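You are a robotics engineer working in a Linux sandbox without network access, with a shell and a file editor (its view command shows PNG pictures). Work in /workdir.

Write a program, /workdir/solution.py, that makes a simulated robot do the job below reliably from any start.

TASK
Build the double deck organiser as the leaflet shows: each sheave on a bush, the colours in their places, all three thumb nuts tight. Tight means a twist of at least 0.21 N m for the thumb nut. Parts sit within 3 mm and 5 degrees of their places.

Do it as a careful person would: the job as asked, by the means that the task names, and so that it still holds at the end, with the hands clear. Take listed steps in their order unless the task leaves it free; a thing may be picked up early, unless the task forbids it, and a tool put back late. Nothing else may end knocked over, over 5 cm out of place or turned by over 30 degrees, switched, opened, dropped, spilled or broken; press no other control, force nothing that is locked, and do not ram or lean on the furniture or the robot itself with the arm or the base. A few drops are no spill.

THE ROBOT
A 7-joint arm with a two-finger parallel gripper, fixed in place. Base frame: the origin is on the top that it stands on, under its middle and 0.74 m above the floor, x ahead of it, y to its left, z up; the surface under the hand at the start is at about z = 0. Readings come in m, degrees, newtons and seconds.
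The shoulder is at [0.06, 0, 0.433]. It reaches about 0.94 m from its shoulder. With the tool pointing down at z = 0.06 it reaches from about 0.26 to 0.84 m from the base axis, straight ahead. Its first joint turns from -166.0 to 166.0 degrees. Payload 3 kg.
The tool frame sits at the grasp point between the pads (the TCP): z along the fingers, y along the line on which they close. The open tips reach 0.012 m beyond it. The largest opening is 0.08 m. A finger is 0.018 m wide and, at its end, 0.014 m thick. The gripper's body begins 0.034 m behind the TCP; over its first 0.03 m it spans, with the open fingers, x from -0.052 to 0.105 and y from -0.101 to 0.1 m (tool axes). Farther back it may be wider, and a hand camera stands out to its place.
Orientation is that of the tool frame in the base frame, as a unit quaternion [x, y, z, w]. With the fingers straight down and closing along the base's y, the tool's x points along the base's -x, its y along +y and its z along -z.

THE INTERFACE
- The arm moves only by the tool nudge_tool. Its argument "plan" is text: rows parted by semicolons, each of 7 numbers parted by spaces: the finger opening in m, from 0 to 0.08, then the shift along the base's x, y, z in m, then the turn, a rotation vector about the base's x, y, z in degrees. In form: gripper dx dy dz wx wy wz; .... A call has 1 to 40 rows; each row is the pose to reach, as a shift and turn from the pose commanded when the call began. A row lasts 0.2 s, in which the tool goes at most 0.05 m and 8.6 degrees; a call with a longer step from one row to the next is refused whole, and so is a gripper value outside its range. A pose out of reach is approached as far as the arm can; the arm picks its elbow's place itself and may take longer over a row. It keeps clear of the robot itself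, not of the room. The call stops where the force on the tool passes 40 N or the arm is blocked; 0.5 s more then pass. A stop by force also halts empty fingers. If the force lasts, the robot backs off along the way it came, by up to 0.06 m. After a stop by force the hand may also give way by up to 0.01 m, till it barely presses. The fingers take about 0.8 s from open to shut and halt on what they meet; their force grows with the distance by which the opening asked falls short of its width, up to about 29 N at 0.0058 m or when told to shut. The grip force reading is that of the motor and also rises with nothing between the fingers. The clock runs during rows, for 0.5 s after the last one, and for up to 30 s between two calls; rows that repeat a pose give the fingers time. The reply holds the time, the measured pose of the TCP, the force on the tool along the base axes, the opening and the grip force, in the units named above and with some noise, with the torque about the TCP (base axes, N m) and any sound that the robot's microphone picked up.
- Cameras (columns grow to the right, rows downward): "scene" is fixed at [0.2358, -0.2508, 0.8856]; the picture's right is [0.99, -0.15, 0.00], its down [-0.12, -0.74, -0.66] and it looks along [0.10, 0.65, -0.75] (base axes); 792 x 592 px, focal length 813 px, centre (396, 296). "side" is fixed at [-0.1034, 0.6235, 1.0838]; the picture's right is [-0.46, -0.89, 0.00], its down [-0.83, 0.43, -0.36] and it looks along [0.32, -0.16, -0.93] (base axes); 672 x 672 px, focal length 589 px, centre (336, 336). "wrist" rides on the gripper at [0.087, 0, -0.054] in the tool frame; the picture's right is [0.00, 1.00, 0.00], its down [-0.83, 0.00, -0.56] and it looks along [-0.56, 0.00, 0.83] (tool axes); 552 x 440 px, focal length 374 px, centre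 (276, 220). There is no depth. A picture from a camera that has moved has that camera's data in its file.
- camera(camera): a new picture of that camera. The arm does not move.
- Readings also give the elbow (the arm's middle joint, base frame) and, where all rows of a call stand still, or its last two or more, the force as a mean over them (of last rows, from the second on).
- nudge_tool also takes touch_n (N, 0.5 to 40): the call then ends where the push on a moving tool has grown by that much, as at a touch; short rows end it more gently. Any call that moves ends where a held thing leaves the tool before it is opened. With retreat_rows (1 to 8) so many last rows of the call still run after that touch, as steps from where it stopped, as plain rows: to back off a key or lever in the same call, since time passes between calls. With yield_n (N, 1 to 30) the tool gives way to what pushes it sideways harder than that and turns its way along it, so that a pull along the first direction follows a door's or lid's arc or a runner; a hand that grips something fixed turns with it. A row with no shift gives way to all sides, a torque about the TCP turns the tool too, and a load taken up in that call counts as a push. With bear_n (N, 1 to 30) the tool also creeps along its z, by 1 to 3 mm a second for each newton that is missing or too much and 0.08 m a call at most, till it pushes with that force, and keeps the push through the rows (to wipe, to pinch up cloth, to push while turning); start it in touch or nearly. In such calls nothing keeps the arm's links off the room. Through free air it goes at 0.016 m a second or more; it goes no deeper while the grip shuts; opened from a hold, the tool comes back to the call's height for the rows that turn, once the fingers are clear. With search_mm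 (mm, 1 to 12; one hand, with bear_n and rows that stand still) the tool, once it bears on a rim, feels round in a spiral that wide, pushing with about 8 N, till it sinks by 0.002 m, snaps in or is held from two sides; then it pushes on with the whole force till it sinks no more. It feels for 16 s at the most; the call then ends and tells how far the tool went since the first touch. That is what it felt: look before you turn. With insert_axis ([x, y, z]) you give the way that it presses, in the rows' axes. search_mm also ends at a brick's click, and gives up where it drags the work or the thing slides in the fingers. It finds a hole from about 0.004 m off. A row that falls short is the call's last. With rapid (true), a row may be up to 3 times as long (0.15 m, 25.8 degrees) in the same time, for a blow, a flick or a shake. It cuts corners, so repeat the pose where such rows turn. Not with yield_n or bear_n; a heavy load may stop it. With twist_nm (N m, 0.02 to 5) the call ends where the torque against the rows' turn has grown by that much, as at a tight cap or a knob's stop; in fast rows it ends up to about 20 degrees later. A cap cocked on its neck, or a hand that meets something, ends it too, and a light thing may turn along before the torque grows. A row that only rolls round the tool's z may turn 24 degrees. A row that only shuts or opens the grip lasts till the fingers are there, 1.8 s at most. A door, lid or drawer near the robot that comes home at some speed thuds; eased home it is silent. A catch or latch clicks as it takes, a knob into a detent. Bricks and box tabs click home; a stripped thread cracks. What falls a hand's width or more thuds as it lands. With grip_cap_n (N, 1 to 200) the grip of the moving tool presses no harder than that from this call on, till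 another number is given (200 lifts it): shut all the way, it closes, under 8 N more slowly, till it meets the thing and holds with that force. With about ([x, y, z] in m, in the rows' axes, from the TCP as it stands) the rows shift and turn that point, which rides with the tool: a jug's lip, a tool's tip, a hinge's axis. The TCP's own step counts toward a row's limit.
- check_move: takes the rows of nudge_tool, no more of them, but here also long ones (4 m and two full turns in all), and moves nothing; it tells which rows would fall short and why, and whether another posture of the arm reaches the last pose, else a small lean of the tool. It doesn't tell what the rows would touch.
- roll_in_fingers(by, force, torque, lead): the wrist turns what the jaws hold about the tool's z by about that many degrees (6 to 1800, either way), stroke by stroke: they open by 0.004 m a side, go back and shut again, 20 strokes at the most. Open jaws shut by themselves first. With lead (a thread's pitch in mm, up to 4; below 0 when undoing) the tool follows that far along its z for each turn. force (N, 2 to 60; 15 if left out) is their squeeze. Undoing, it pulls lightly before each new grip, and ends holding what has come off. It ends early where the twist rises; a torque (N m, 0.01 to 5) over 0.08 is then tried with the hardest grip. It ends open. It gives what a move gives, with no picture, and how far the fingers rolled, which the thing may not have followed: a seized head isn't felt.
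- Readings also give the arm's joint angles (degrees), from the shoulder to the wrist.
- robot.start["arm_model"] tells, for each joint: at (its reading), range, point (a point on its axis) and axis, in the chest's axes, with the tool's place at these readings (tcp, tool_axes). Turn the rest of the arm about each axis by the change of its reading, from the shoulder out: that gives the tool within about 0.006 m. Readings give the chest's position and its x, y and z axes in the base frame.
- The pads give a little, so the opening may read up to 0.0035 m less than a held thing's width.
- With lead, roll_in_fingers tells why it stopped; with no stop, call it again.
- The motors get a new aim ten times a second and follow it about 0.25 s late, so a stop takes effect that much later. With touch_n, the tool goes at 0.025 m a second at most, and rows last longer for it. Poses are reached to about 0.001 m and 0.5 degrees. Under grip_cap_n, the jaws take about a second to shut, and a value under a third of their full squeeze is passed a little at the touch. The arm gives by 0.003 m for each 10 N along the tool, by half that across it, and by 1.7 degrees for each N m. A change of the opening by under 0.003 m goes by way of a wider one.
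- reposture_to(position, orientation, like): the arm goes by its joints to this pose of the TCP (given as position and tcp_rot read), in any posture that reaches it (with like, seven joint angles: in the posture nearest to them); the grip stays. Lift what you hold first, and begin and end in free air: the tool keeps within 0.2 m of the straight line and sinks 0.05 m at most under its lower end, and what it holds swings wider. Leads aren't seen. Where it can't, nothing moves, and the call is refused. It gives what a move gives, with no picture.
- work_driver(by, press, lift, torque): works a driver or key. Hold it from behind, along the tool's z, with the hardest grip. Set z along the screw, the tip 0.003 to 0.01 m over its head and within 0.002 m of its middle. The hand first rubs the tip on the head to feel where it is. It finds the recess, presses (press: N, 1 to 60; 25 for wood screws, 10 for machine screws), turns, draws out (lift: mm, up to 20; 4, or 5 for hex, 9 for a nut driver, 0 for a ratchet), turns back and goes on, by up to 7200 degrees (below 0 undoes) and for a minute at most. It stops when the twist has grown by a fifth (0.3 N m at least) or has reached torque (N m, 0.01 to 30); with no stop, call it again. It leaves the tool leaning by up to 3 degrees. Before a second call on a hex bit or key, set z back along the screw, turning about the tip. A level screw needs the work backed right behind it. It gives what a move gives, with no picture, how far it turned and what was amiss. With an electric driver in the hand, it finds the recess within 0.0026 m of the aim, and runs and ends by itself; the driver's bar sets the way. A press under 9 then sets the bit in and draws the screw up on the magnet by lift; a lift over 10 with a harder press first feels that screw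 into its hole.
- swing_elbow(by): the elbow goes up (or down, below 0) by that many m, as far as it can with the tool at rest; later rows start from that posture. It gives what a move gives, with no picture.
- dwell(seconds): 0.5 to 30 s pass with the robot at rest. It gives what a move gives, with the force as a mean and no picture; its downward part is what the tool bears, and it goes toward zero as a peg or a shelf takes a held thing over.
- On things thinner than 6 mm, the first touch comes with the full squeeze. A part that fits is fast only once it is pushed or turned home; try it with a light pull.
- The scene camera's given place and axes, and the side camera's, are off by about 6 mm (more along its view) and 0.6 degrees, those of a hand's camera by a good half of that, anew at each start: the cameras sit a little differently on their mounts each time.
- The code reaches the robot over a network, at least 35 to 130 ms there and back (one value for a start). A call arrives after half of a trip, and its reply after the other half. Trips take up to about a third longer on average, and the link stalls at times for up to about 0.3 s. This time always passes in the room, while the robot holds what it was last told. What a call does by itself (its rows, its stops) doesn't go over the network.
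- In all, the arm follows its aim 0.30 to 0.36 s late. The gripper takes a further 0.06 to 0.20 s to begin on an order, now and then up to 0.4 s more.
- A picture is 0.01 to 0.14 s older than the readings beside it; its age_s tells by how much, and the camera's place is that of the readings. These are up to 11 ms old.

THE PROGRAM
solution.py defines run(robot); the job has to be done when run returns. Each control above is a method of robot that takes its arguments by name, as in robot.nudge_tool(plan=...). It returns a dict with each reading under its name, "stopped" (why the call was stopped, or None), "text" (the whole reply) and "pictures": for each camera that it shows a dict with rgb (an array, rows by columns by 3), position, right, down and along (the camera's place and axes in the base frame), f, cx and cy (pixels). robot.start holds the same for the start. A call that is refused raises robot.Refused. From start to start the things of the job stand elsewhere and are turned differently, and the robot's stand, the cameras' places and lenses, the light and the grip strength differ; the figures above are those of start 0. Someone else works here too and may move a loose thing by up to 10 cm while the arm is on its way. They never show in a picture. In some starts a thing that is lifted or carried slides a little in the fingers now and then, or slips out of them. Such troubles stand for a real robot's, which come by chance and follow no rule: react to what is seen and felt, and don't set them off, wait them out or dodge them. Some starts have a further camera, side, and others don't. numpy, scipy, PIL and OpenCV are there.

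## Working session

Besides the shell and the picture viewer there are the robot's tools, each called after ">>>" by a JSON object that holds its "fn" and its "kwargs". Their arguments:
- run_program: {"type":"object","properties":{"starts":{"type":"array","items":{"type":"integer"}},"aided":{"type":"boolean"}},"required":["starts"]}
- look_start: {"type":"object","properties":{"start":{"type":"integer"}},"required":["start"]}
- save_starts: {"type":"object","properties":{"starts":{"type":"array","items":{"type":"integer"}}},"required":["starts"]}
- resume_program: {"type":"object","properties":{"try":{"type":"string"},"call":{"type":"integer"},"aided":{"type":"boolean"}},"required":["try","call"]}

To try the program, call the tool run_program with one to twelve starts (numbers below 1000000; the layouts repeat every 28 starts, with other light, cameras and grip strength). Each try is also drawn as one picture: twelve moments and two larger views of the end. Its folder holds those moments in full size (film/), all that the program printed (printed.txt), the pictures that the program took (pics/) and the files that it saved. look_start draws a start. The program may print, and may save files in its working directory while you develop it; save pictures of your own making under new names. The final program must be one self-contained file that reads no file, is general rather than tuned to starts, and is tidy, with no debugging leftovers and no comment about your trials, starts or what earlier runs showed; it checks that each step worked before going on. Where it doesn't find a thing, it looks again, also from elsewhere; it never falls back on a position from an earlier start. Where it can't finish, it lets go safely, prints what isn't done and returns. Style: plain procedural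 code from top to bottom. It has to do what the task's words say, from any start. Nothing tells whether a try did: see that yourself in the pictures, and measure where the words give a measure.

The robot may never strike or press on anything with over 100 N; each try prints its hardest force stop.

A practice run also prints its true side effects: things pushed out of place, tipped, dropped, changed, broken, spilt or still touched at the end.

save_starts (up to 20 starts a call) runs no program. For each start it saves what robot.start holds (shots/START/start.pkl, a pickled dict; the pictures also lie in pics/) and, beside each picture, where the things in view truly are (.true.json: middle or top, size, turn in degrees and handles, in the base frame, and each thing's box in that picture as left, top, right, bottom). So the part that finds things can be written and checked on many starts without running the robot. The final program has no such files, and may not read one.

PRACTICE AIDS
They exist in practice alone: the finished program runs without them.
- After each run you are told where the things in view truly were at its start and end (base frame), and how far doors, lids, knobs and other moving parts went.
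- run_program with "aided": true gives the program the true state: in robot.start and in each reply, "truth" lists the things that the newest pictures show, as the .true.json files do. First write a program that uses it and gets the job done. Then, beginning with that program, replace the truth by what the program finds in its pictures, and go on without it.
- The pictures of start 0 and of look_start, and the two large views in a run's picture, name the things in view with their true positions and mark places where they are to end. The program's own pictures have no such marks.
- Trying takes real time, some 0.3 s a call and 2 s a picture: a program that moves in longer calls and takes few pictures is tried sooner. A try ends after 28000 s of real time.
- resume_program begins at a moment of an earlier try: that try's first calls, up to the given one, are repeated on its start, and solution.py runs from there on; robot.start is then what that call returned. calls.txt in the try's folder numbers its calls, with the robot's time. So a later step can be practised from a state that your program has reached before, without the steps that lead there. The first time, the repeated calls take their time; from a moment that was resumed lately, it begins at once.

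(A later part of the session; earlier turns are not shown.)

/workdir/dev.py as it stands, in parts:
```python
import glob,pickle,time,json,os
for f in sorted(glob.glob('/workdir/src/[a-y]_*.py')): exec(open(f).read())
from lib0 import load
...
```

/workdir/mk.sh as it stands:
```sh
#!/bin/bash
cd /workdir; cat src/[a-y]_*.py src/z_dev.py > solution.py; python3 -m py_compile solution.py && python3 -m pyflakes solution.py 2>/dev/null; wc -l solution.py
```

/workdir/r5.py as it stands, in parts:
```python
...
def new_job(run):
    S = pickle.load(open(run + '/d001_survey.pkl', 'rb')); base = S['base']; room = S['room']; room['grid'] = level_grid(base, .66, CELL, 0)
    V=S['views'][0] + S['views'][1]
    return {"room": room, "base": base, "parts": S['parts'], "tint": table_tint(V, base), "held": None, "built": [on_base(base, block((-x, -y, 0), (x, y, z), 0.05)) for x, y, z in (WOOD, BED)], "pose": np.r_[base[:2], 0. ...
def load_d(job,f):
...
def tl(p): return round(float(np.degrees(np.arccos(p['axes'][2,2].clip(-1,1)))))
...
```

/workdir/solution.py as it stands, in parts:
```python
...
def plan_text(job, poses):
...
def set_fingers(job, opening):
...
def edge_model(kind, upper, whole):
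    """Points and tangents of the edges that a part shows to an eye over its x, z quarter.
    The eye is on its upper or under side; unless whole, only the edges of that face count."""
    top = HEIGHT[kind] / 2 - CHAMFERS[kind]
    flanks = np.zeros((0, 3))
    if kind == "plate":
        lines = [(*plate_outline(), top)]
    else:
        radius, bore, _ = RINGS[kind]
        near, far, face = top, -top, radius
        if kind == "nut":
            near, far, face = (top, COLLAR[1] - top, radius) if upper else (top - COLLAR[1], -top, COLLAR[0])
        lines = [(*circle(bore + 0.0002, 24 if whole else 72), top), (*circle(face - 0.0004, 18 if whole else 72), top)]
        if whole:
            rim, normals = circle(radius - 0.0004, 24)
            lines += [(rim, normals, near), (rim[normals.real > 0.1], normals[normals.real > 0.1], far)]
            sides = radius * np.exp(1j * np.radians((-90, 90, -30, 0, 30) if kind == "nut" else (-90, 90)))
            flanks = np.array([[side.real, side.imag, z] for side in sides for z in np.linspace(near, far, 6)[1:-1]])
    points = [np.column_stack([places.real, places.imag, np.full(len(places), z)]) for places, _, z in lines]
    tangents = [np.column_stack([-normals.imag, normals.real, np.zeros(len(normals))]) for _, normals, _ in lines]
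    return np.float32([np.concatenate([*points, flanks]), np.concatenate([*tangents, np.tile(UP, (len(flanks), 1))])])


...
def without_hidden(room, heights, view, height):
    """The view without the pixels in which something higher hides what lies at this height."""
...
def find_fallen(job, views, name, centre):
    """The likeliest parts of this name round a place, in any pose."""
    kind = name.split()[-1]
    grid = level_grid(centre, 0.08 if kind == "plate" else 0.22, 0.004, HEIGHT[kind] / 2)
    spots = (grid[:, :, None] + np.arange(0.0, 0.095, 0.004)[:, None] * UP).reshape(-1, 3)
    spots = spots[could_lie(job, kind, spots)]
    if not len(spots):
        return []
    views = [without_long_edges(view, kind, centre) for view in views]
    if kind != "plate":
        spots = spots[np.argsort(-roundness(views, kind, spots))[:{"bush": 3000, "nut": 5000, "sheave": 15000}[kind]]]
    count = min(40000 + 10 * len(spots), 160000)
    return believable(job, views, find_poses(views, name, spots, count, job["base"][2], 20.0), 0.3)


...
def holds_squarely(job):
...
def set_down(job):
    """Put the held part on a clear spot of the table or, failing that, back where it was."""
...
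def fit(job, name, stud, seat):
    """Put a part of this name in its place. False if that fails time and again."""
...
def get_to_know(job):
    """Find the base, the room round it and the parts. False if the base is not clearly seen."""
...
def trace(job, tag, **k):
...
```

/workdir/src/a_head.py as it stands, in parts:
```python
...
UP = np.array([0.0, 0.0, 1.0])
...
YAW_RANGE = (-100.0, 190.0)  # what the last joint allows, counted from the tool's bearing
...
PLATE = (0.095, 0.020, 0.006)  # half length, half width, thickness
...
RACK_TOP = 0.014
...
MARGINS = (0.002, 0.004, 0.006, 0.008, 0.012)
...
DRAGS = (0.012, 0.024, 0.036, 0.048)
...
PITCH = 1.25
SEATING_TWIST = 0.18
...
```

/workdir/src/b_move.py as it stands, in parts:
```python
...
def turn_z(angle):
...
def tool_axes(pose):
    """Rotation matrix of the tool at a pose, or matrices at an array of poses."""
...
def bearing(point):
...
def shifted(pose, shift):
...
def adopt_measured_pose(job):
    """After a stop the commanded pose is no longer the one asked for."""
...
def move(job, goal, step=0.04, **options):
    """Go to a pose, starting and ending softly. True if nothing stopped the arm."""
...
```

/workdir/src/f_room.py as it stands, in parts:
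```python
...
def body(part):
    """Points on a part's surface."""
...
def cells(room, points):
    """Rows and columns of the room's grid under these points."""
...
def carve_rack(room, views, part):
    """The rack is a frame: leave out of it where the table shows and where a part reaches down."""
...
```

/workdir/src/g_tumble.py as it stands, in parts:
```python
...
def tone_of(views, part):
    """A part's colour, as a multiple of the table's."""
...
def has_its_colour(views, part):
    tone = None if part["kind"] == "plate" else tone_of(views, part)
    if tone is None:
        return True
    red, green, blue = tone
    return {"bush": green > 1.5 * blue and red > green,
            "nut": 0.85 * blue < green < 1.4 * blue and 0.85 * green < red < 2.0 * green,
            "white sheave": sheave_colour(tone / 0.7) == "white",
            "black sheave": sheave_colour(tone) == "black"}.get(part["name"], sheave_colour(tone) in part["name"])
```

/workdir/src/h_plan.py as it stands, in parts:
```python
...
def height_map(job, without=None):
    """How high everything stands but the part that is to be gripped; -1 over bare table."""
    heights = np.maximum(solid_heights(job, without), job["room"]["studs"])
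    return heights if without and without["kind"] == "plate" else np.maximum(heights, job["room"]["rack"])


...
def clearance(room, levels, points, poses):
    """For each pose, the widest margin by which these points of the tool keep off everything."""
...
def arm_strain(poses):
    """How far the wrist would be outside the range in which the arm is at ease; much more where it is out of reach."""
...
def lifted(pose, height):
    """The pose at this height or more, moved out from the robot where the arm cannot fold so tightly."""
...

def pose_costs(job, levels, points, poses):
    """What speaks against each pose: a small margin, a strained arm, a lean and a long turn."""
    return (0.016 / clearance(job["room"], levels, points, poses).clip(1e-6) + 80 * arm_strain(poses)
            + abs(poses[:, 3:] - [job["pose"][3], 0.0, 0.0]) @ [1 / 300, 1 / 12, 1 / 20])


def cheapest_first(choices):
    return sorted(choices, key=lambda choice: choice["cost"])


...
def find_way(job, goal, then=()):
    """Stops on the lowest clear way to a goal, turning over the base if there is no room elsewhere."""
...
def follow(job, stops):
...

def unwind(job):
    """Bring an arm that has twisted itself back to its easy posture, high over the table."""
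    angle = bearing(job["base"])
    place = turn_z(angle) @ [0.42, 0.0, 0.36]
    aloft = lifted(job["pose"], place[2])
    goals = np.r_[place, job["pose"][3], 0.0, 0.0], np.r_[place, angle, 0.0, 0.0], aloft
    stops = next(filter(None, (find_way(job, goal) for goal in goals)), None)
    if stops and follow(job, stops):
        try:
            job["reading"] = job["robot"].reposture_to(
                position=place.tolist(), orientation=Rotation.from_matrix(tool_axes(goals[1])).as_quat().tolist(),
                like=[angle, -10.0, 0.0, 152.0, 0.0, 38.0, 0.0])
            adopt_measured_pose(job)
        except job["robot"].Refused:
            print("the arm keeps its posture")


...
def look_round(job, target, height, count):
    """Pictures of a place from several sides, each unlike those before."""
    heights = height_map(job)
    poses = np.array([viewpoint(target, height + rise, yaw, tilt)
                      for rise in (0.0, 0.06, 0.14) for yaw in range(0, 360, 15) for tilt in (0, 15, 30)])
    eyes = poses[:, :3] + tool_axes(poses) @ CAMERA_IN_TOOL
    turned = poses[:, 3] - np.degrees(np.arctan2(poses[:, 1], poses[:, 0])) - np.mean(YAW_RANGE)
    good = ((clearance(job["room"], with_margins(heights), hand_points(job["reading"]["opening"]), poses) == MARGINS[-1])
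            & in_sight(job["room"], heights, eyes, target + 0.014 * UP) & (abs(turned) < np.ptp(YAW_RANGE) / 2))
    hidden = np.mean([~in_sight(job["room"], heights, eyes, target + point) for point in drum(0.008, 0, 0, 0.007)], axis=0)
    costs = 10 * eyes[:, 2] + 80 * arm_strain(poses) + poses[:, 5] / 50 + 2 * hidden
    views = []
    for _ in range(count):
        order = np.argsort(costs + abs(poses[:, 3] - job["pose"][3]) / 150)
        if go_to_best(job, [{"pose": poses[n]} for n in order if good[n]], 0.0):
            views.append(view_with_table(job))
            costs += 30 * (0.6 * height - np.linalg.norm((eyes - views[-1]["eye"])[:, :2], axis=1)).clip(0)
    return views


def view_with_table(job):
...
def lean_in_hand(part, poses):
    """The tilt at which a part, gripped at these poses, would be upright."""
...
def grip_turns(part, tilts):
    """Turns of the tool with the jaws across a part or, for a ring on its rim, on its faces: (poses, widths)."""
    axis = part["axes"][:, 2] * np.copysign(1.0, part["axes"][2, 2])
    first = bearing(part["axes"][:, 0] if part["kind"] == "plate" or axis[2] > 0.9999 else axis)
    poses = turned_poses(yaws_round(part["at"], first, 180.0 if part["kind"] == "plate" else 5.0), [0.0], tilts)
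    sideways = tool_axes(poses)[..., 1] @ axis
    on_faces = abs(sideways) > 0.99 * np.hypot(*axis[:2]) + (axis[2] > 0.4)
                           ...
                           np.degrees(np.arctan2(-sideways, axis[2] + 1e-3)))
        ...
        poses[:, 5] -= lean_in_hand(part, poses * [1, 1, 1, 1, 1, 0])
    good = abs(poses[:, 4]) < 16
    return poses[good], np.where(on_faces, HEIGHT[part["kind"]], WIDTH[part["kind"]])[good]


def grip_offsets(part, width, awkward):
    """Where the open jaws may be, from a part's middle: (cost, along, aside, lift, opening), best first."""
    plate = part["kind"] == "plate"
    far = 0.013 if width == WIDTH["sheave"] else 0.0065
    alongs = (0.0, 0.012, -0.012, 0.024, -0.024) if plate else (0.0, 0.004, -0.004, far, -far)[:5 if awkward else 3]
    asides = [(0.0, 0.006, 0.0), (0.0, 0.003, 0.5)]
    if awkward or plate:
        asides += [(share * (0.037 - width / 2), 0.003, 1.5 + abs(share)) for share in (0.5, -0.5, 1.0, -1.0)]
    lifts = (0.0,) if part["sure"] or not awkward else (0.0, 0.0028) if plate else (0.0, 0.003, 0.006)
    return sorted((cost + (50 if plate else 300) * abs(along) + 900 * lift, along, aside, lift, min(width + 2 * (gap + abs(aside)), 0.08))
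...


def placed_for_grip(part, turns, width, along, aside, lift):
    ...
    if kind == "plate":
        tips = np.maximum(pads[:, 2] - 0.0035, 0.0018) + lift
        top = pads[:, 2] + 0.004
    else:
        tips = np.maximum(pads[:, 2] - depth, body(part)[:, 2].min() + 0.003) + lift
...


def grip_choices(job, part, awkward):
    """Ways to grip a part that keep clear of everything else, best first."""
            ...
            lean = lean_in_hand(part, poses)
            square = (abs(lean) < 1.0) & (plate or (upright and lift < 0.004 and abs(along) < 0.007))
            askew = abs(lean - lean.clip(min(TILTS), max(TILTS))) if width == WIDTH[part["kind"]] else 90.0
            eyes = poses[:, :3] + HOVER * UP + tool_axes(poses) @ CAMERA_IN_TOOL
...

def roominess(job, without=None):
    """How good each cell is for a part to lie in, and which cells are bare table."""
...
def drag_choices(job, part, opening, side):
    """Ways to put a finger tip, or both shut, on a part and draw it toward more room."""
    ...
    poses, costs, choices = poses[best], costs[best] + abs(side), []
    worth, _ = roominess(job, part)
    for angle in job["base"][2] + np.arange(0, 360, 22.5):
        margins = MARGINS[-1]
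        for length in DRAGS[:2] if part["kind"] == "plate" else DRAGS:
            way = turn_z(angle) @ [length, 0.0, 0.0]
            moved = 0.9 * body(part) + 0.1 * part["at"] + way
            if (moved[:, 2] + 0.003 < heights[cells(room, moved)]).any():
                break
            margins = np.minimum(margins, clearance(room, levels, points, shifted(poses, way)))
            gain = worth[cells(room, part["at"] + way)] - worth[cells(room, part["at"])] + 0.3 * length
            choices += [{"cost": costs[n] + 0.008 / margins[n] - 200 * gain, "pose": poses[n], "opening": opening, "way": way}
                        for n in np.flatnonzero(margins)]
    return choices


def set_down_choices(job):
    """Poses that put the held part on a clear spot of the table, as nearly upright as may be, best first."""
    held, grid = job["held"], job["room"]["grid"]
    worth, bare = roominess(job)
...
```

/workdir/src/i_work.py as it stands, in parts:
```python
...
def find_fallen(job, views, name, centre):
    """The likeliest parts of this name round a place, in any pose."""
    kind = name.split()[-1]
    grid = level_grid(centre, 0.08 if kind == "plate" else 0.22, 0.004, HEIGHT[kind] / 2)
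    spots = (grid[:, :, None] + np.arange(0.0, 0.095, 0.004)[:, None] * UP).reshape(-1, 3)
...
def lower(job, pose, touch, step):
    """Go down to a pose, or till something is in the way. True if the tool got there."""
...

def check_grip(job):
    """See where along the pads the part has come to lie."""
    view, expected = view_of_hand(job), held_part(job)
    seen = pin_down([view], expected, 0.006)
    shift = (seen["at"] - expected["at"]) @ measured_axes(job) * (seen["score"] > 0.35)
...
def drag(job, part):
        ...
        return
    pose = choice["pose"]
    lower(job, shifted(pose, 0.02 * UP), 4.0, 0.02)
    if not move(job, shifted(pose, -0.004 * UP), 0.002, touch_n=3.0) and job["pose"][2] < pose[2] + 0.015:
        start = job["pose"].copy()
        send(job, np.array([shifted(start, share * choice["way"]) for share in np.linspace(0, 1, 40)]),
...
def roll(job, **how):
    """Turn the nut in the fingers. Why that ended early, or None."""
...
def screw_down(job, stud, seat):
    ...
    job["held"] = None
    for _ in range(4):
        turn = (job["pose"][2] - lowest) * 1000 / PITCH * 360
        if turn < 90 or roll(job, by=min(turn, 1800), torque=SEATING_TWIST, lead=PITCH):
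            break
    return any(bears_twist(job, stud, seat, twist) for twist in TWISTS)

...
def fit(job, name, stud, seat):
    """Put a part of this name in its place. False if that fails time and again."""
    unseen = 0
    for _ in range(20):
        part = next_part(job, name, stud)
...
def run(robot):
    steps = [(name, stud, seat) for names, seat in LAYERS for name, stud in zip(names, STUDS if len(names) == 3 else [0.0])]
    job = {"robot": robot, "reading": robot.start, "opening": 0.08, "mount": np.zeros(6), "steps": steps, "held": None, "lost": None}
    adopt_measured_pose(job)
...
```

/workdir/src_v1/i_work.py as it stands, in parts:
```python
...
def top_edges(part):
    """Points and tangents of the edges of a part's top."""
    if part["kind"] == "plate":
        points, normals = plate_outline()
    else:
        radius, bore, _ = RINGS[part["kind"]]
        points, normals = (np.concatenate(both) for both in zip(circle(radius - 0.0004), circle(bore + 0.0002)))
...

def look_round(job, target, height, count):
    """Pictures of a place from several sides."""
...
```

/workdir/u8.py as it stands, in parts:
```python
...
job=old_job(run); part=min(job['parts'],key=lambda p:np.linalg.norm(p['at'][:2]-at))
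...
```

```bash
cd /workdir; cat > ed.py <<'E'
def sub(p, old, new):
    p='/workdir/src/'+p+'.py'; s=open(p).read(); assert s.count(old)==1, (p, s.count(old), old); open(p,'w').write(s.replace(old,new))
def between(p, first, nxt, new):
    p='/workdir/src/'+p+'.py'; s=open(p).read(); i=s.index(first); j=s.index(nxt,i+1) if nxt else len(s); open(p,'w').write(s[:i]+new+s[j:])
E
python3 - <<'E'
from ed import *
T,H,W='g_tumble','h_plan','i_work'
sub(T,'''    tone = None if part["kind"] == "plate" else tone_of(views, part)
''','''    tone = tone_of(views, part)
''')
sub(T,'''            "white sheave": sheave''','''            "middle plate": green > 0.4 and red < 1.9 * blue,
            "cover plate": green < 0.55 and red < 2.5 * blue,
            "white sheave": sheave''')
sub(W,'0.08 if kind == "plate" else 0.22','0.12 if kind == "plate" else 0.22')

# unwinding
between(H,'def unwind(job):','def look_round','''def coax(job, place):
    """Go straight to a place, turning the hand back wherever the last joint is at its end."""
    for _ in range(6):
        if move(job, np.r_[place, job["pose"][3:]], 0.03):
            return True
        ease = np.clip(job["reading"]["joint angles"][6] + np.mean(YAW_RANGE), -20, 20)
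        move(job, job["pose"] + [0, 0, 0, ease, 0, 0], touch_n=5.0)
    return False


def unwind(job):
    """Bring an arm that has twisted itself back to its easy posture, high over the table."""
    angle = bearing(job["base"])
    pose = np.r_[turn_z(angle) @ [0.42, 0.0, 0.36], angle, 0.0, 0.0]
    if coax(job, lifted(job["pose"], pose[2])[:3]) and coax(job, pose[:3]):
        try:
            job["reading"] = job["robot"].reposture_to(
                position=pose[:3].tolist(), orientation=Rotation.from_matrix(tool_axes(pose)).as_quat().tolist(),
                like=[angle, -10.0, 0.0, 152.0, 0.0, 38.0, 0.0])
            adopt_measured_pose(job)
        except job["robot"].Refused:
            print("the arm keeps its posture")


def go_to_best(job, choices, hover):
    """Go so high over the best of these choices that the arm can reach. None if there is none."""
    if choices and not job["held"] and abs(job["reading"]["joint angles"][2]) > 120:
        unwind(job)
    if job["reading"]["elbow"][2] < 0.5:
        job["reading"] = job["robot"].swing_elbow(by=0.25)
    for again in (False, True):
        refused = []
        for choice in choices:
            pose = choice["pose"]
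            if len(refused) < 12 and not any((abs(pose - other) < (0.04, 0.04, 0.04, 18, 7, 10)).all() for other in refused):
                stops = find_way(job, lifted(pose, pose[2] + hover), [pose] if hover else [])
                if stops:
                    return choice if follow(job, stops) else None
                refused.append(pose)
        if again or not refused or abs(job["reading"]["joint angles"][2]) < 60:
            return None
        unwind(job)


''')
sub(H,'''(abs(turned) < np.ptp(YAW_RANGE) / 2))
''','''(abs(turned) < np.ptp(YAW_RANGE) / 2)
            & (arm_strain(poses) < 0.2))
''')
sub(H,'''        if go_to_best(job, [{"pose": poses[n]} for n in order if good[n]], 0.0):
            views.append(view_with_table(job))
            costs += 30''','''        if not go_to_best(job, [{"pose": poses[n]} for n in order if good[n]], 0.0):
            break
        views.append(view_with_table(job))
        costs += 30''')

# poses that have failed
between(H,'def pose_costs','def cheapest_first','''def pose_costs(job, levels, points, poses):
    """What speaks against each pose: a small margin, a strained arm, a lean, a long turn and having failed before."""
    failed = sum((abs(poses - pose) < (0.008, 0.008, 0.004, 14, 7, 7)).all(axis=1) for pose in job["failed"])
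    return (0.016 / clearance(job["room"], levels, points, poses).clip(1e-6) + 80 * arm_strain(poses)
            + abs(poses[:, 3:] - [job["pose"][3], 0.0, 0.0]) @ [1 / 300, 1 / 12, 1 / 20] + 4 * failed)


''')
sub(W,'''    pose = choice["pose"]
    lower(job, shifted(pose, 0.02 * UP), 4.0, 0.02)
''','''    pose = choice["pose"]
    job["failed"].append(pose)
    lower(job, shifted(pose, 0.02 * UP), 4.0, 0.02)
''')
sub(W,'''            check_grip(job)
    rise_to''','''            check_grip(job)
    else:
        job["failed"].append(pose)
    rise_to''')
sub(W,'''    unseen = 0
''','''    job["failed"], unseen = [], 0
''')

# plates
sub(H,'''    return heights if without and without["kind"] == "plate" else np.maximum(heights, job["room"]["rack"])''',
'''    on_rack = without and without["kind"] == "plate" and body(without)[:, 2].min() > RACK_TOP - 0.003
    return heights if on_rack else np.maximum(heights, job["room"]["rack"])''')
sub(H,'''    if part["kind"] == "plate":
        poses[:, 5] -= lean_in_hand(part, poses * [1, 1, 1, 1, 1, 0])
    good = abs(poses[:, 4]) < 16
''','''    good = abs(poses[:, 4]) < 16
    if part["kind"] == "plate":
        good = abs(poses[:, 4]) < 33
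        poses[:, 4] -= poses[:, 4].clip(-22, 22) * (body(part)[:, 2].min() < 0.006 or abs(axis[2]) < 0.97)
        poses[:, 5] -= lean_in_hand(part, poses * [1, 1, 1, 1, 1, 0])
''')
sub(H,'''    alongs = (0.0, 0.012, -0.012, 0.024, -0.024) if plate else (0.0, 0.004, -0.004, far, -far)[:5 if awkward else 3]
''','''    ways = ((0.012, 0.024, 0.05, 0.075) if plate else (0.004, far))[:None if awkward else 1 + plate]
    alongs = (0.0, *ways, *-np.array(ways))
''')
sub(H,'''    lifts = (0.0,) if part["sure"] or not awkward''','''    lifts = (0.0,) if part["sure"] or not awkward''')
sub(H,'''        tips = np.maximum(pads[:, 2] - 0.0035, 0.0018) + lift
        top = pads[:, 2] + 0.004
''','''        low_edge = pads[:, 2] - PLATE[1] * abs(axes[..., 1] @ part["axes"][:, 2])
        tips, top = np.maximum(low_edge - 0.0035, 0.0018) + lift, low_edge + 0.0045
''')
sub(H,'''            square = (abs(lean) < 1.0) & (plate or (upright and lift < 0.004 and abs(along) < 0.007))
''','''            square = (abs(lean) < 1.0) & (abs(tool_axes(poses)[..., 1] @ part["axes"][:, 2]) < 0.03) & (
                abs(along) < 0.03 if plate else upright and lift < 0.004 and abs(along) < 0.007)
''')
between(H,'''    worth, _ = roominess(job, part)
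    for angle''','def set_down_choices','''    worth, _ = roominess(job, part)
    inner = 0.9 * body(part) + 0.1 * part["at"]
    touching = inner[:, 2] + 0.003 < heights[cells(room, inner)]
    grips = part["at"] + np.outer([-0.07, 0.0, 0.07], part["axes"][:, 0]) * (part["kind"] == "plate")
    for angle in job["base"][2] + np.arange(0, 360, 22.5):
        margins = MARGINS[-1]
        for length in DRAGS:
            way = turn_z(angle) @ [length, 0.0, 0.0]
            if np.sum(inner[:, 2] + 0.003 < heights[cells(room, inner + way)]) > 1.1 * touching.sum():
                break
            margins = np.minimum(margins, clearance(room, levels, points, shifted(poses, way)))
            gain = worth[cells(room, grips + way)].max() - worth[cells(room, grips)].max() + 0.3 * length
            choices += [{"cost": costs[n] + 0.008 / margins[n] - 200 * gain, "pose": poses[n], "opening": opening, "way": way}
                        for n in np.flatnonzero(margins)]
    return choices


''')
sub(W,'''    for _ in range(4):
        turn = (job["pose"][2] - lowest) * 1000 / PITCH * 360
        if turn < 90 or roll(job, by=min(turn, 1800), torque=SEATING_TWIST, lead=PITCH):
            break
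''','''    for _ in range(7):
        turn = (job["pose"][2] - lowest) * 1000 / PITCH * 360
        if roll(job, by=float(np.clip(turn, 180, 1800)), torque=SEATING_TWIST, lead=PITCH):
            break
''')
sub(W,'"held": None, "lost": None}','\n           "held": None, "lost": None, "failed": []}')
E
sed -i 's/"steps": steps, $/"steps": steps,/' src/i_work.py
sed -i 's/"held": None, "built"/"held": None, "failed": [], "built"/' r5.py
grep -n -A3 "^#10[89] \|^#11[01] " runs/025_start19/log.txt | grep "^[0-9]*:#" | cut -c1-160
cat > r10.py <<'E'
from r5 import *
import time
job0=new_job('runs/025_start0'); d,job,V=load_d(job0,'runs/025_start0/d053_search.pkl')
t=time.time(); F=find_fallen(job,V,'middle plate',d['place']); print(time.time()-t)
for p in F[:5]: print(p['at'],tl(p),round(p['score'],2),tone_of(V,p))
p=F[0]; job['parts'].append(p); carve_rack(job['room'],V,p)
t=time.time(); C=grip_choices(job,p,True); print(time.time()-t,len(C)); [print(c) for c in C[:3]]
t=time.time(); C=cheapest_first([c for f in ((0.0, 0), (0.08, 1), (0.08, -1)) for c in drag_choices(job,p,*f)]); print(time.time()-t,len(C)); [print(c) for c in C[:3]]
E
python3 r10.py
```

```text
449:#108 slide drop=0.0 score=0.6700000166893005
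452:#109 insert name=nut under=0.0718 force=[0.2, -0.8, -0.4] off=[-0.1  0.3  0.8]
454:#110 roll rolled=1080.0 stopped=None pose=[   0.5657    0.0353    0.082  -134.821    -0.5292    0.2202]
456:#111 roll rolled=910.0 stopped=None pose=[   0.5658    0.0353    0.0785 -144.724    -0.4368    0.1389]
72.24004793167114
[0.299 0.443 0.012] 25 0.72 [0.734 0.588 0.558]
[0.468 0.342 0.023] 65 0.64 [1.521 1.407 1.398]
[0.461 0.335 0.031] 64 0.62 [1.527 1.4   1.397]
[0.47  0.375 0.022] 65 0.61 [1.472 1.353 1.352]
[0.455 0.365 0.037] 65 0.61 [1.49  1.377 1.379]
1.2040162086486816 0
12.383713960647583 6495
{'cost': np.float64(8.021441333970348), 'pose': array([ 0.307,  0.443,  0.028,  0.   ,  0.   , -6.   ]), 'opening': 0.0, 'way': array([ 0.   , -0.048,  0.   ])}
{'cost': np.float64(8.038108000637015), 'pose': array([ 0.307,  0.442,  0.028, -5.   ,  0.   , -6.   ]), 'opening': 0.0, 'way': array([ 0.   , -0.048,  0.   ])}
{'cost': np.float64(8.28093838174428), 'pose': array([  0.307,   0.442,   0.028, 175.   ,   0.   ,   6.   ]), 'opening': 0.0, 'way': array([ 0.   , -0.048,  0.   ])}
```

```bash
cd /workdir; python3 - <<'E'
from ed import *
T,H,W='g_tumble','h_plan','i_work'
sub(W,'''    if kind != "plate":
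        spots = spots[np.argsort''','''    if kind == "plate":
        views = [without_hidden(job["room"], job["room"]["fixed"], view, 0.0) for view in views]
    else:
        spots = spots[np.argsort''')
sub(W,'torque=SEATING_TWIST, lead=PITCH):','torque=SEATING_TWIST, lead=PITCH if turn > 0 else 0.1):')
E
cat > src/z_drop.py <<'E'


# ---- dev only: deliberate drops
_PLAN = PLAN_HERE
_send, _bring_over, _put_on = send, bring_over, put_on
def send(job, poses, **options):
    if job.get("armed") is not None and job["held"] and len(poses) > 2:
        k = job["armed"]; job["armed"] -= len(poses)
        if k < len(poses):
            job["armed"] = None
            rows = plan_text(job, poses[:k + 3]).split(";")
            rows = rows[:k] + [f"{min(job['held']['width'] + 0.008, 0.08):.4f} " + r.split(" ", 1)[1] for r in rows[k:]]
            job["reading"] = job["robot"].nudge_tool(plan=";".join(rows + rows[-1:] * 2))
            adopt_measured_pose(job); set_fingers(job, 0.0)
            trace(job, "DROP", at=np.round(job["pose"], 3), t=job["reading"]["clock"])
            return False
    return _send(job, poses, **options)
class _Done(Exception): pass
def bring_over(job, stud):
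    if job["drops"] is None or not holds_squarely(job): return _bring_over(job, stud)
    trace(job, "HELD", t=job["reading"]["clock"])
    if job["drops"] == 0: raise _Done
    job["drops"] -= 1
    job["armed"] = int(job["rng"].integers(1, 15))
    r = _bring_over(job, stud)
    if job["armed"] is not None and job["held"]:
        job["armed"] = 0; send(job, np.array([job["pose"]] * 3))
    job["armed"] = None
    return False
def build(job):
    if not any(get_to_know(job) for _ in range(3)): return
    job["rng"] = np.random.default_rng(int(1e5 * abs(job["base"][0] + job["base"][2])))
    for name, drops in _PLAN:
        step = next(s for s in job["steps"] if s[0] == name); job["drops"] = drops
        try:
            ok = fit(job, *step)
            if ok: job["steps"].remove(step)
            trace(job, "PLACED" if ok else "FAILED", name=name, t=job["reading"]["clock"])
            if not ok: print("FAILED", name); job["lost"] = None; job["steps"] = [s for s in job["steps"] if s[0] != name]
        except _Done:
            set_down(job); trace(job, "DONE", name=name, t=job["reading"]["clock"])
    job["steps"][:] = []
E
cat > mkd.sh <<'E'
#!/bin/bash
cd /workdir; ./mk.sh >/dev/null; sed "s/PLAN_HERE/$1/" src/z_drop.py >> solution.py; python3 -m py_compile solution.py && wc -l solution.py
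E
chmod +x mkd.sh; ./mkd.sh '[("middle plate", 3), ("cover plate", 2)]'; python3 r10.py | head -4
```

```text
2025 solution.py
75.41415357589722
[0.474 0.385 0.028] 78 0.69 [1.202 1.076 1.057]
[0.479 0.499 0.018] 10 0.57 [1.279 1.149 1.137]
[0.48  0.459 0.02 ] 13 0.55 [1.183 1.057 1.049]
```

>>> {"fn": "run_program", "kwargs": {"starts": [28,43,6,20], "aided": true}}

```text
start 28: the program ran to its end; ended at 1556 s after 697 calls; force stops 0; side effects: none; picture: runs/026_start28/film.png
truly, at the start (base frame, m): axle bush middle [0.061, 0.574, 0.008], turned 21.0 degrees; red sheave middle [0.236, 0.342, 0.007], turned -104.0 degrees; axle bush middle [0.335, 0.692, 0.008], turned -141.0 degrees; white sheave middle [0.529, 0.153, 0.007], turned 35.0 degrees; axle bush middle [0.436, 0.439, 0.008], turned 156.0 degrees; green sheave middle [0.065, 0.437, 0.007], turned 167.0 degrees; middle plate middle [0.19, 0.501, 0.017], turned -90.0 degrees; axle bush middle [0.39, 0.678, 0.008], turned 3.0 degrees; yellow sheave middle [0.226, 0.195, 0.007], turned -13.0 degrees; axle bush middle [0.205, 0.664, 0.008], turned 20.0 degrees; blue sheave middle [0.337, 0.225, 0.007], turned 124.0 degrees; axle bush middle [0.396, 0.627, 0.008], turned -69.0 degrees; black sheave middle [0.14, 0.304, 0.007], turned -123.0 degrees; cover plate middle [0.264, 0.5, 0.017], turned -90.0 degrees; thumb nut middle [0.284, 0.668, 0.008], turned 70.0 degrees; thumb nut middle [0.413, 0.251, 0.008], turned -103.0 degrees
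truly, at the end (base frame, m): axle bush middle [0.061, 0.574, 0.008], turned 21.0 degrees; red sheave middle [0.236, 0.342, 0.007], turned -104.0 degrees; axle bush middle [0.335, 0.692, 0.008], turned -141.0 degrees; white sheave middle [0.529, 0.153, 0.007], turned 35.0 degrees; axle bush middle [0.436, 0.439, 0.008], turned 156.0 degrees; green sheave middle [0.065, 0.437, 0.007], turned 167.0 degrees; middle plate middle [-0.014, 0.382, 0.003], turned -50.0 degrees; axle bush middle [0.39, 0.678, 0.008], turned 3.0 degrees; yellow sheave middle [0.226, 0.195, 0.007], turned -13.0 degrees; axle bush middle [0.205, 0.664, 0.008], turned 20.0 degrees; blue sheave middle [0.337, 0.225, 0.007], turned 124.0 degrees; axle bush middle [0.396, 0.627, 0.008], turned -69.0 degrees; black sheave middle [0.14, 0.304, 0.007], turned -123.0 degrees; cover plate middle [0.375, 0.425, 0.025], turned -90.0 degrees; thumb nut middle [0.284, 0.668, 0.008], turned 70.0 degrees; thumb nut middle [0.413, 0.251, 0.008], turned -103.0 degrees
the middle plate left the fingers
the middle plate left the fingers
the middle plate left the fingers
the cover plate left the fingers
FAILED cover plate
not done: bush, bush, bush, red sheave, white sheave, green sheave, middle plate, bush, bush, bush, yellow sheave, blue sheave, black sheave, cover plate, nut, nut, nut

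start 43: the program ran to its end; ended at 1510 s after 604 calls; force stops 0; side effects: none; picture: runs/026_start43/film.png
truly, at the start (base frame, m): axle bush middle [0.802, 0.189, 0.008], turned 85.0 degrees; red sheave middle [0.434, -0.204, 0.007], turned -26.0 degrees; axle bush middle [0.633, 0.319, 0.008], turned 176.0 degrees; white sheave middle [0.367, -0.111, 0.007], turned 128.0 degrees; axle bush middle [0.579, 0.121, 0.008], turned 60.0 degrees; green sheave middle [0.337, 0.029, 0.007], turned 148.0 degrees; middle plate middle [0.433, 0.167, 0.017], turned -135.0 degrees; axle bush middle [0.649, 0.196, 0.008], turned 101.0 degrees; yellow sheave middle [0.266, -0.037, 0.007], turned -122.0 degrees; axle bush middle [0.42, -0.004, 0.008], turned 86.0 degrees; blue sheave middle [0.294, 0.191, 0.007], turned 88.0 degrees; axle bush middle [0.696, 0.291, 0.008], turned -124.0 degrees; black sheave middle [0.523, 0.296, 0.007], turned 88.0 degrees; cover plate middle [0.486, 0.115, 0.017], turned -135.0 degrees; thumb nut middle [0.698, 0.216, 0.008], turned -154.0 degrees; thumb nut middle [0.481, 0.361, 0.008], turned 130.0 degrees
truly, at the end (base frame, m): axle bush middle [0.802, 0.189, 0.008], turned 85.0 degrees; red sheave middle [0.434, -0.204, 0.007], turned -26.0 degrees; axle bush middle [0.633, 0.319, 0.008], turned 176.0 degrees; white sheave middle [0.367, -0.111, 0.007], turned 128.0 degrees; axle bush middle [0.587, 0.128, 0.008], turned 26.0 degrees; green sheave middle [0.337, 0.029, 0.007], turned 148.0 degrees; middle plate middle [0.526, 0.1, 0.003], turned -127.0 degrees; axle bush middle [0.649, 0.196, 0.008], turned 101.0 degrees; yellow sheave middle [0.266, -0.037, 0.007], turned -122.0 degrees;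 axle bush middle [0.417, -0.009, 0.008], turned 86.0 degrees; blue sheave middle [0.294, 0.192, 0.007], turned 88.0 degrees; axle bush middle [0.696, 0.291, 0.008], turned -124.0 degrees; black sheave middle [0.523, 0.296, 0.007], turned 88.0 degrees; cover plate middle [0.384, 0.209, 0.011], turned -130.0 degrees; thumb nut middle [0.698, 0.216, 0.008], turned -154.0 degrees; thumb nut middle [0.481, 0.361, 0.008], turned 130.0 degrees
the middle plate left the fingers
FAILED middle plate
the cover plate left the fingers
the cover plate left the fingers
the cover plate left the fingers
not done: bush, bush, bush, red sheave, white sheave, green sheave, middle plate, bush, bush, bush, yellow sheave, blue sheave, black sheave, cover plate, nut, nut, nut

start 6: the program ran to its end; ended at 2354 s after 932 calls; force stops 0; side effects: none; picture: runs/026_start6/film.png
truly, at the start (base frame, m): axle bush middle [0.432, 0.535, 0.008], turned -130.0 degrees; red sheave middle [0.206, 0.277, 0.007], turned -77.0 degrees; axle bush middle [0.107, 0.358, 0.008], turned -75.0 degrees; white sheave middle [0.301, 0.257, 0.007], turned -112.0 degrees; axle bush middle [0.259, 0.342, 0.008], turned 44.0 degrees; green sheave middle [0.092, 0.263, 0.007], turned -60.0 degrees; middle plate middle [0.205, 0.475, 0.017], turned -91.0 degrees; axle bush middle [0.081, 0.675, 0.008], turned -147.0 degrees; yellow sheave middle [0.238, 0.165, 0.007], turned -47.0 degrees; axle bush middle [0.387, 0.599, 0.008], turned 68.0 degrees; blue sheave middle [0.417, 0.245, 0.007], turned 164.0 degrees; axle bush middle [0.173, 0.682, 0.008], turned 15.0 degrees; black sheave middle [0.037, 0.518, 0.007], turned 58.0 degrees; cover plate middle [0.279, 0.473, 0.017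], turned -91.0 degrees; thumb nut middle [0.201, 0.624, 0.008], turned -48.0 degrees; thumb nut middle [0.442, 0.452, 0.008], turned 110.0 degrees
truly, at the end (base frame, m): axle bush middle [0.432, 0.535, 0.008], turned -130.0 degrees; red sheave middle [0.206, 0.277, 0.007], turned -77.0 degrees; axle bush middle [0.107, 0.358, 0.008], turned -75.0 degrees; white sheave middle [0.3, 0.239, 0.007], turned -110.0 degrees; axle bush middle [0.258, 0.305, 0.008], turned 43.0 degrees; green sheave middle [0.092, 0.263, 0.007], turned -60.0 degrees; middle plate middle [0.375, 0.426, 0.025], turned -90.0 degrees; axle bush middle [0.081, 0.675, 0.008], turned -147.0 degrees; yellow sheave middle [0.238, 0.165, 0.007], turned -47.0 degrees; axle bush middle [0.387, 0.599, 0.008], turned 68.0 degrees; blue sheave middle [0.417, 0.245, 0.007], turned 164.0 degrees; axle bush middle [0.173, 0.682, 0.008], turned 15.0 degrees; black sheave middle [0.037, 0.518, 0.007], turned 58.0 degrees; cover plate middle [0.15, 0.427, 0.003], turned -70.0 degrees; thumb nut middle [0.201, 0.624, 0.008], turned -48.0 degrees; thumb nut middle [0.442, 0.452, 0.008], turned 110.0 degrees
the middle plate left the fingers
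FAILED middle plate
the cover plate left the fingers
the cover plate left the fingers
the cover plate left the fingers
not done: bush, bush, bush, red sheave, white sheave, green sheave, middle plate, bush, bush, bush, yellow sheave, blue sheave, black sheave, cover plate, nut, nut, nut

start 20: the program ran to its end; ended at 1894 s after 743 calls; force stops 0; side effects: none; picture: runs/026_start20/film.png
truly, at the start (base frame, m): axle bush middle [0.067, 0.603, 0.008], turned 58.0 degrees; red sheave middle [0.512, 0.159, 0.007], turned 91.0 degrees; axle bush middle [0.439, 0.475, 0.008], turned -65.0 degrees; white sheave middle [0.43, 0.159, 0.007], turned -102.0 degrees; axle bush middle [0.093, 0.446, 0.008], turned -35.0 degrees; green sheave middle [0.115, 0.304, 0.007], turned -125.0 degrees; middle plate middle [0.195, 0.444, 0.017], turned -95.0 degrees; axle bush middle [0.217, 0.597, 0.008], turned -172.0 degrees; yellow sheave middle [0.324, 0.154, 0.007], turned -124.0 degrees; axle bush middle [0.355, 0.68, 0.008], turned -117.0 degrees; blue sheave middle [0.381, 0.266, 0.007], turned 81.0 degrees; axle bush middle [0.329, 0.64, 0.008], turned -96.0 degrees; black sheave middle [0.226, 0.255, 0.007], turned 60.0 degrees; cover plate middle [0.268, 0.438, 0.017], turned -95.0 degrees; thumb nut middle [0.067, 0.545, 0.008], turned -126.0 degrees; thumb nut middle [0.381, 0.604, 0.008], turned -19.0 degrees
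truly, at the end (base frame, m): axle bush middle [0.067, 0.603, 0.008], turned 58.0 degrees; red sheave middle [0.512, 0.159, 0.007], turned 91.0 degrees; axle bush middle [0.439, 0.475, 0.008], turned -65.0 degrees; white sheave middle [0.43, 0.159, 0.007], turned -102.0 degrees; axle bush middle [0.093, 0.446, 0.008], turned -35.0 degrees; green sheave middle [0.115, 0.304, 0.007], turned -125.0 degrees; middle plate middle [0.375, 0.425, 0.025], turned -90.0 degrees; axle bush middle [0.217, 0.597, 0.008], turned -172.0 degrees; yellow sheave middle [0.324, 0.154, 0.007], turned -124.0 degrees; axle bush middle [0.355, 0.68, 0.008], turned -117.0 degrees; blue sheave middle [0.381, 0.266, 0.007], turned 81.0 degrees; axle bush middle [0.329, 0.64, 0.008], turned -96.0 degrees; black sheave middle [0.226, 0.255, 0.007], turned 60.0 degrees; cover plate middle [0.051, 0.378, 0.003], turned 0.0 degrees; thumb nut middle [0.067, 0.545, 0.008], turned -126.0 degrees; thumb nut middle [0.381, 0.604, 0.008], turned -19.0 degrees
the middle plate left the fingers
FAILED middle plate
the cover plate left the fingers
the cover plate left the fingers
not done: bush, bush, bush, red sheave, white sheave, green sheave, middle plate, bush, bush, bush, yellow sheave, blue sheave, black sheave, cover plate, nut, nut, nut
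```

```bash
cd /workdir; cat > sd.sh <<'E'
#!/bin/bash
for d in "$@"; do echo "== $d"; grep "^#" $d/log.txt | grep -v " close \| inhand \| slide \| insert \| roll \| LOSS \| survey " | sed "s/np.float64//g; s/  */ /g; s/name=//; s/exp=([^)]*)//; s/choice=//; s/array//g; s/'//g; s/ plate//; s/cost: //; s/opening/o/; s/pose: //; s/\(place=[^)]*)\).*/\1/; s/width=[^ ]* //" | cut -c1-${W:-130}; done
E
chmod +x sd.sh; ./sd.sh runs/026_start28 runs/026_start43 | head -120
```

```text
== runs/026_start28
#3 grip middle cost=2.0 o=0.052 square=True pose=[ 0.1898 0.5007 0.0255 89.6 0. 0. ]
#5 HELD t=112.3
#6 DROP at=[ 0.375 0.425 0.109 90.162 0.162 -0. ] t=117.4
#8 search middle place=[0.375 0.425 0.088] 
#9 search middle place=[0.375 0.425 0.088] (0.2611,0.4152,0.0231 t0 s0.88 err[-1 0 0] T0)
#10 inspect middle n=3  seen=(0.2614,0.4151,0.0230 t0 s0.79 err[-1 0 0] T0)
#11 grip middle cost=10.6 o=0.052 square=True pose=[ 0.2614 0.4151 0.0343 67.4125 0. 0. ]
#13 HELD t=192.7
#14 DROP at=[ 0.375 0.426 0.115 89.595 -0.08 -0.243] t=196.8
#16 search middle place=[0.375 0.426 0.088] (0.3126,0.4245,0.0030 t0 s0.79 err[0 1 0] T0)
#17 inspect middle n=3  seen=(0.3130,0.4246,0.0030 t0 s0.89 err[0 1 0] T0)
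#18 drag middle {(-0.148), ([ 0.313, 0.425, 0.018, 175. , 0. , 0. ]), o: (0.0), way: ([ 0. , -0.048, 0. ])}
#19 inspect middle n=3  seen=(0.3128,0.3771,0.0030 t0 s1.08 err[0 0 0] T0)
#20 drag middle {(0.349), ([ 0.313, 0.377, 0.018, 195. , 0. , 0. ]), o: (0.0), way: ([ 0. , -0.024, 0. ])}
#21 inspect middle n=3  seen=(0.3130,0.3538,0.0030 t0 s1.01 err[0 0 0] T0)
#22 grip middle cost=11.1 o=0.052 square=False pose=[ 0.3127 0.2788 0.0138 89.7829 0. 0. ]
#23 setdown {(-0.277), ([ 0.034, 0.324, 0.016, 130. , 0. , 0. ])} lean=0
#24 inspect middle n=3  seen=(-0.0138,0.3824,0.0030 t0 s1.01 err[-1 -1 0] T0)
#25 grip middle cost=1.8 o=0.052 square=True pose=[ -0.0138 0.3824 0.0138 129.7354 0. 0. ]
#27 HELD t=397.4
#28 DROP at=[ 0.01 0.397 0.098 126.921 -0.307 0.103] t=400.9
#30 search middle place=[0.01 0.397 0.008] (-0.0117,0.3855,0.0030 t0 s0.82 err[-1 0 0] T0)
#31 inspect middle n=3  seen=(-0.0115,0.3851,0.0030 t0 s0.99 err[0 0 0] T0)
#32 grip middle cost=1.4 o=0.052 square=True pose=[ -0.0115 0.3851 0.0138 129.6265 0. 0. ]
#34 HELD t=450.6
#35 setdown {(-0.453), ([ -0.013, 0.381, 0.015, 130. , 0. , 0. ])} lean=0
#36 DONE middle t=461.4
#38 grip cover cost=2.5 o=0.052 square=True pose=[ 0.2633 0.5241 0.0255 89.7 0. 0. ]
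#40 HELD t=479.1
#42 DROP at=[ 0.374 0.45 0.1 89.595 0.243 0.082] t=484.6
#44 search cover place=[0.374 0.45 0.03 ] 
#45 search cover place=[0.374 0.45 0.03 ] (0.4803,0.4757,0.0230 t69 s0.88 err[105 51 -2] T0)
#46 inspect cover n=3  seen=-
#47 inspect cover n=3  seen=-
#48 inspect cover n=3  seen=(0.4654,0.3445,0.0472 t42 s0.40 err[ 90 -80 22] T0)
#49 drag cover {(-5.015), ([ 0.465, 0.345, 0.063, -5. , 0. , 0. ]), o: (0.0), way: ([-0.033, 0.014, 0. ])}
#50 inspect cover n=3  seen=-
#51 search cover place=[0.465 0.345 0.008] 
#52 search cover place=[0.465 0.345 0.008] (0.4806,0.3304,0.0251 t58 s0.71 err[106 -95 0] T0)
#53 inspect cover n=3  seen=-
#54 inspect cover n=3  seen=-
#55 inspect cover n=3  seen=(0.4904,0.3487,0.0387 t24 s0.54 err[115 -76 14] T0)
#56 drag cover None
#57 inspect cover n=3  seen=(0.4950,0.3168,0.0552 t43 s0.50 err[ 120 -108 30] T0)
#58 drag cover {(3.857), ([ 0.457, 0.28 , 0.079, 140. , 6. , 58. ]), o: (0.08), way: ([-0.044, -0.018, 0. ])}
#59 inspect cover n=3  seen=-
#60 search cover place=[0.495 0.317 0.052] 
#61 search cover place=[0.495 0.317 0.052] (0.4812,0.4504,0.0232 t64 s0.82 err[106 25 -2] T0)
#62 inspect cover n=3  seen=-
#63 inspect cover n=3  seen=(0.4813,0.3332,0.0417 t9 s0.51 err[106 -92 17] T0)
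#64 drag cover {(-1.156), ([ 0.46 , 0.297, 0.053, -20. , 6. , 6. ]), o: (0.08), way: ([-0.044, 0.018, 0. ])}
#65 inspect cover n=3  seen=(0.4982,0.3190,0.0519 t46 s0.48 err[ 123 -106 27] T0)
#66 drag cover None
#67 inspect cover n=3  seen=(0.4875,0.3207,0.0420 t30 s0.41 err[ 113 -104 17] T0)
#68 drag cover {(4.088), ([ 0.484, 0.33 , 0.063, 170. , -20. , 58. ]), o: (0.0), way: ([-0.034, -0.034, 0. ])}
#69 inspect cover n=3  seen=(0.4725,0.3238,0.0303 t47 s0.51 err[ 97 -101 5] T0)
#70 drag cover {(-2.476), ([ 0.451, 0.275, 0.053, -15. , -6. , 6. ]), o: (0.08), way: ([-0.034, -0.034, 0. ])}
#71 inspect cover n=3  seen=(0.4839,0.3188,0.0441 t62 s0.56 err[ 109 -106 19] T0)
#72 drag cover {(-1.252), ([ 0.461, 0.277, 0.063, -20. , 0. , 6. ]), o: (0.08), way: ([-0.044, -0.018, 0. ])}
#73 inspect cover n=3  seen=(0.4898,0.3218,0.0375 t60 s0.50 err[ 115 -103 12] T0)
#74 drag cover None
#75 inspect cover n=3  seen=-
#76 search cover place=[0.49 0.322 0.045] 
#77 search cover place=[0.49 0.322 0.045] (0.4830,0.4419,0.0235 t49 s0.76 err[108 17 -1] T0)
#78 inspect cover n=3  seen=-
#79 inspect cover n=3  seen=(0.4849,0.3628,0.0379 t31 s0.43 err[110 -62 13] T0)
#80 drag cover {(4.509), ([ 0.46 , 0.328, 0.04 , -25. , 20. , 6. ]), o: (0.08), way: ([-0.048, -0. , 0. ])}
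#81 inspect cover n=3  seen=(0.4943,0.3231,0.0499 t32 s0.57 err[ 119 -102 25] T0)
#82 drag cover {(7.156), ([ 0.488, 0.331, 0.071, 185. , -20. , 58. ]), o: (0.0), way: ([-0.048, -0. , 0. ])}
#83 inspect cover n=3  seen=(0.4860,0.3243,0.0591 t50 s0.43 err[ 111 -101 34] T0)
#84 drag cover {(-3.318), ([ 0.474, 0.279, 0.076, -15. , 0. , 0. ]), o: (0.08), way: ([-0.048, -0. , 0. ])}
#85 inspect cover n=3  seen=(0.4897,0.3226,0.0400 t51 s0.40 err[ 115 -102 15] T0)
#86 drag cover {(8.018), ([ 0.481, 0.282, 0.054, 175. , -6. , 58. ]), o: (0.08), way: ([-0.034, -0.034, 0. ])}
#87 inspect cover n=3  seen=(0.4952,0.3228,0.0469 t60 s0.45 err[ 120 -102 22] T0)
#88 drag cover None
#89 inspect cover n=3  seen=-
#90 search cover place=[0.495 0.323 0.052] 
#91 search cover place=[0.495 0.323 0.052] (0.4772,0.3967,0.0263 t73 s0.71 err[102 -28 1] T0)
#92 inspect cover n=3  seen=(0.4890,0.3394,0.0365 t30 s0.59 err[114 -86 12] T0)
#93 drag cover None
#94 FAILED cover t=1555.7
== runs/026_start43
#3 grip middle cost=2.5 o=0.046 square=True pose=[ 0.4332 0.1675 0.0255 45. 0. 0. ]
#5 HELD t=110.9
#6 DROP at=[ 0.535 0.065 0.108 44.922 0.088 0.212] t=114.3
#8 search middle place=[0.535 0.065 0.008] 
#9 search middle place=[0.535 0.065 0.008] (0.6134,-0.0656,0.0253 t57 s0.75 err[ 104 -155 12] T148)
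#10 inspect middle n=3  seen=-
#11 inspect middle n=3  seen=(0.5092,0.0893,0.0135 t33 s0.75 err[0 0 0] T148)
#12 drag middle {(5.489), ([ 0.519, 0.095, 0.034, 160. , -20. , 6. ]), o: (0.0), way: ([0.034, 0.034, 0. ])}
#13 inspect middle n=3  seen=(0.5414,0.1206,0.0110 t19 s0.82 err[-1 1 0] T161)
#14 grip middle cost=21.2 o=0.046 square=False pose=[ 0.5905 0.1783 0.0177 49.6428 0. 7.3977]
#15 inspect middle n=3  seen=(0.5415,0.1204,0.0109 t20 s0.80 err[0 0 0] T160)
#16 drag middle {(1.353), ([ 0.538, 0.106, 0.028, 135. , 6. , 6. ]), o: (0.0), way: ([-0.009, -0.022, 0. ])}
#17 inspect middle n=3  seen=(0.5339,0.1080,0.0097 t21 s0.81 err[0 0 0] T159)
#18 drag middle {(2.233), ([ 0.53 , 0.094, 0.027, -45. , -6. , -6. ]), o: (0.0), way: ([0.008, 0.008, 0. ])}
#19 inspect middle n=3  seen=(0.5393,0.1143,0.0101 t21 s0.72 err[0 0 0] T159)
#20 grip middle cost=21.2 o=0.08 square=False pose=[ 0.5686 0.1835 0.016 53.9404 0. -18.0174]
#21 inspect middle n=3  seen=(0.5390,0.1142,0.0102 t21 s0.70 err[-1 0 0] T159)
#22 drag middle {(3.342), ([ 0.543, 0.108, 0.026, -55. , 0. , -6. ]), o: (0.0), way: ([-0.005, -0.011, 0. ])}
#23 inspect middle n=3  seen=(0.5360,0.1110,0.0030 t0 s0.93 err[0 0 0] T180)
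#24 drag middle {(3.155), ([ 0.531, 0.097, 0.02 , -50. , -6. , -6. ]), o: (0.0), way: ([-0.009, -0.022, 0. ])}
#25 inspect middle n=3  seen=(0.5280,0.1011,0.0030 t0 s0.97 err[0 0 0] T180)
#26 drag middle {(2.654), ([ 0.525, 0.087, 0.02 , -45. , -6. , -6. ]), o: (0.0), way: ([0.008, 0.008, 0. ])}
#27 inspect middle n=3  seen=(0.5337,0.1078,0.0030 t0 s0.99 err[0 0 0] T180)
#28 drag middle {(3.001), ([ 0.539, 0.102, 0.019, 135. , 0. , 6. ]), o: (0.0), way: ([-0.009, -0.022, 0. ])}
#29 inspect middle n=3  seen=(0.5276,0.1001,0.0030 t0 s1.04 err[0 0 0] T180)
#30 drag middle {(2.745), ([ 0.566, 0.128, 0.019, -45. , 0. , -6. ]), o: (0.08), way: ([0.017, 0.017, 0. ])}
#31 inspect middle n=3  seen=(0.5391,0.1154,0.0030 t0 s0.95 err[0 0 0] T180)
#32 grip middle cost=19.2 o=0.046 square=False pose=[ 0.5869 0.1755 0.016 51.5415 0. 18. ]
#33 inspect middle n=3  seen=(0.5389,0.1153,0.0030 t0 s0.95 err[0 0 0] T180)
#34 grip middle cost=23.7 o=0.08 square=False pose=[ 0.573 0.1856 0.0182 51.597 0. 12. ]
#35 inspect middle n=3  seen=(0.5388,0.1153,0.0030 t0 s0.94 err[0 0 0] T180)
#36 grip middle cost=23.4 o=0.08 square=False pose=[ 0.5718 0.1841 0.0175 51.5527 0. -6. ]
#37 inspect middle n=3  seen=(0.5388,0.1152,0.0030 t0 s0.94 err[0 0 0] T180)
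#38 drag middle {(3.438), ([ 0.544, 0.112, 0.02 , 150. , 0. , 12. ]), o: (0.0), way: ([-0.005, -0.011, 0. ])}
#39 inspect middle n=3  seen=(0.5340,0.1077,0.0030 t0 s1.01 err[0 0 0] T180)
#40 drag middle {(2.915), ([ 0.539, 0.102, 0.019, -45. , 0. , -6. ]), o: (0.0), way: ([-0.005, -0.011, 0. ])}
#41 inspect middle n=3  seen=(0.5297,0.1029,0.0030 t0 s0.98 err[0 0 0] T180)
```

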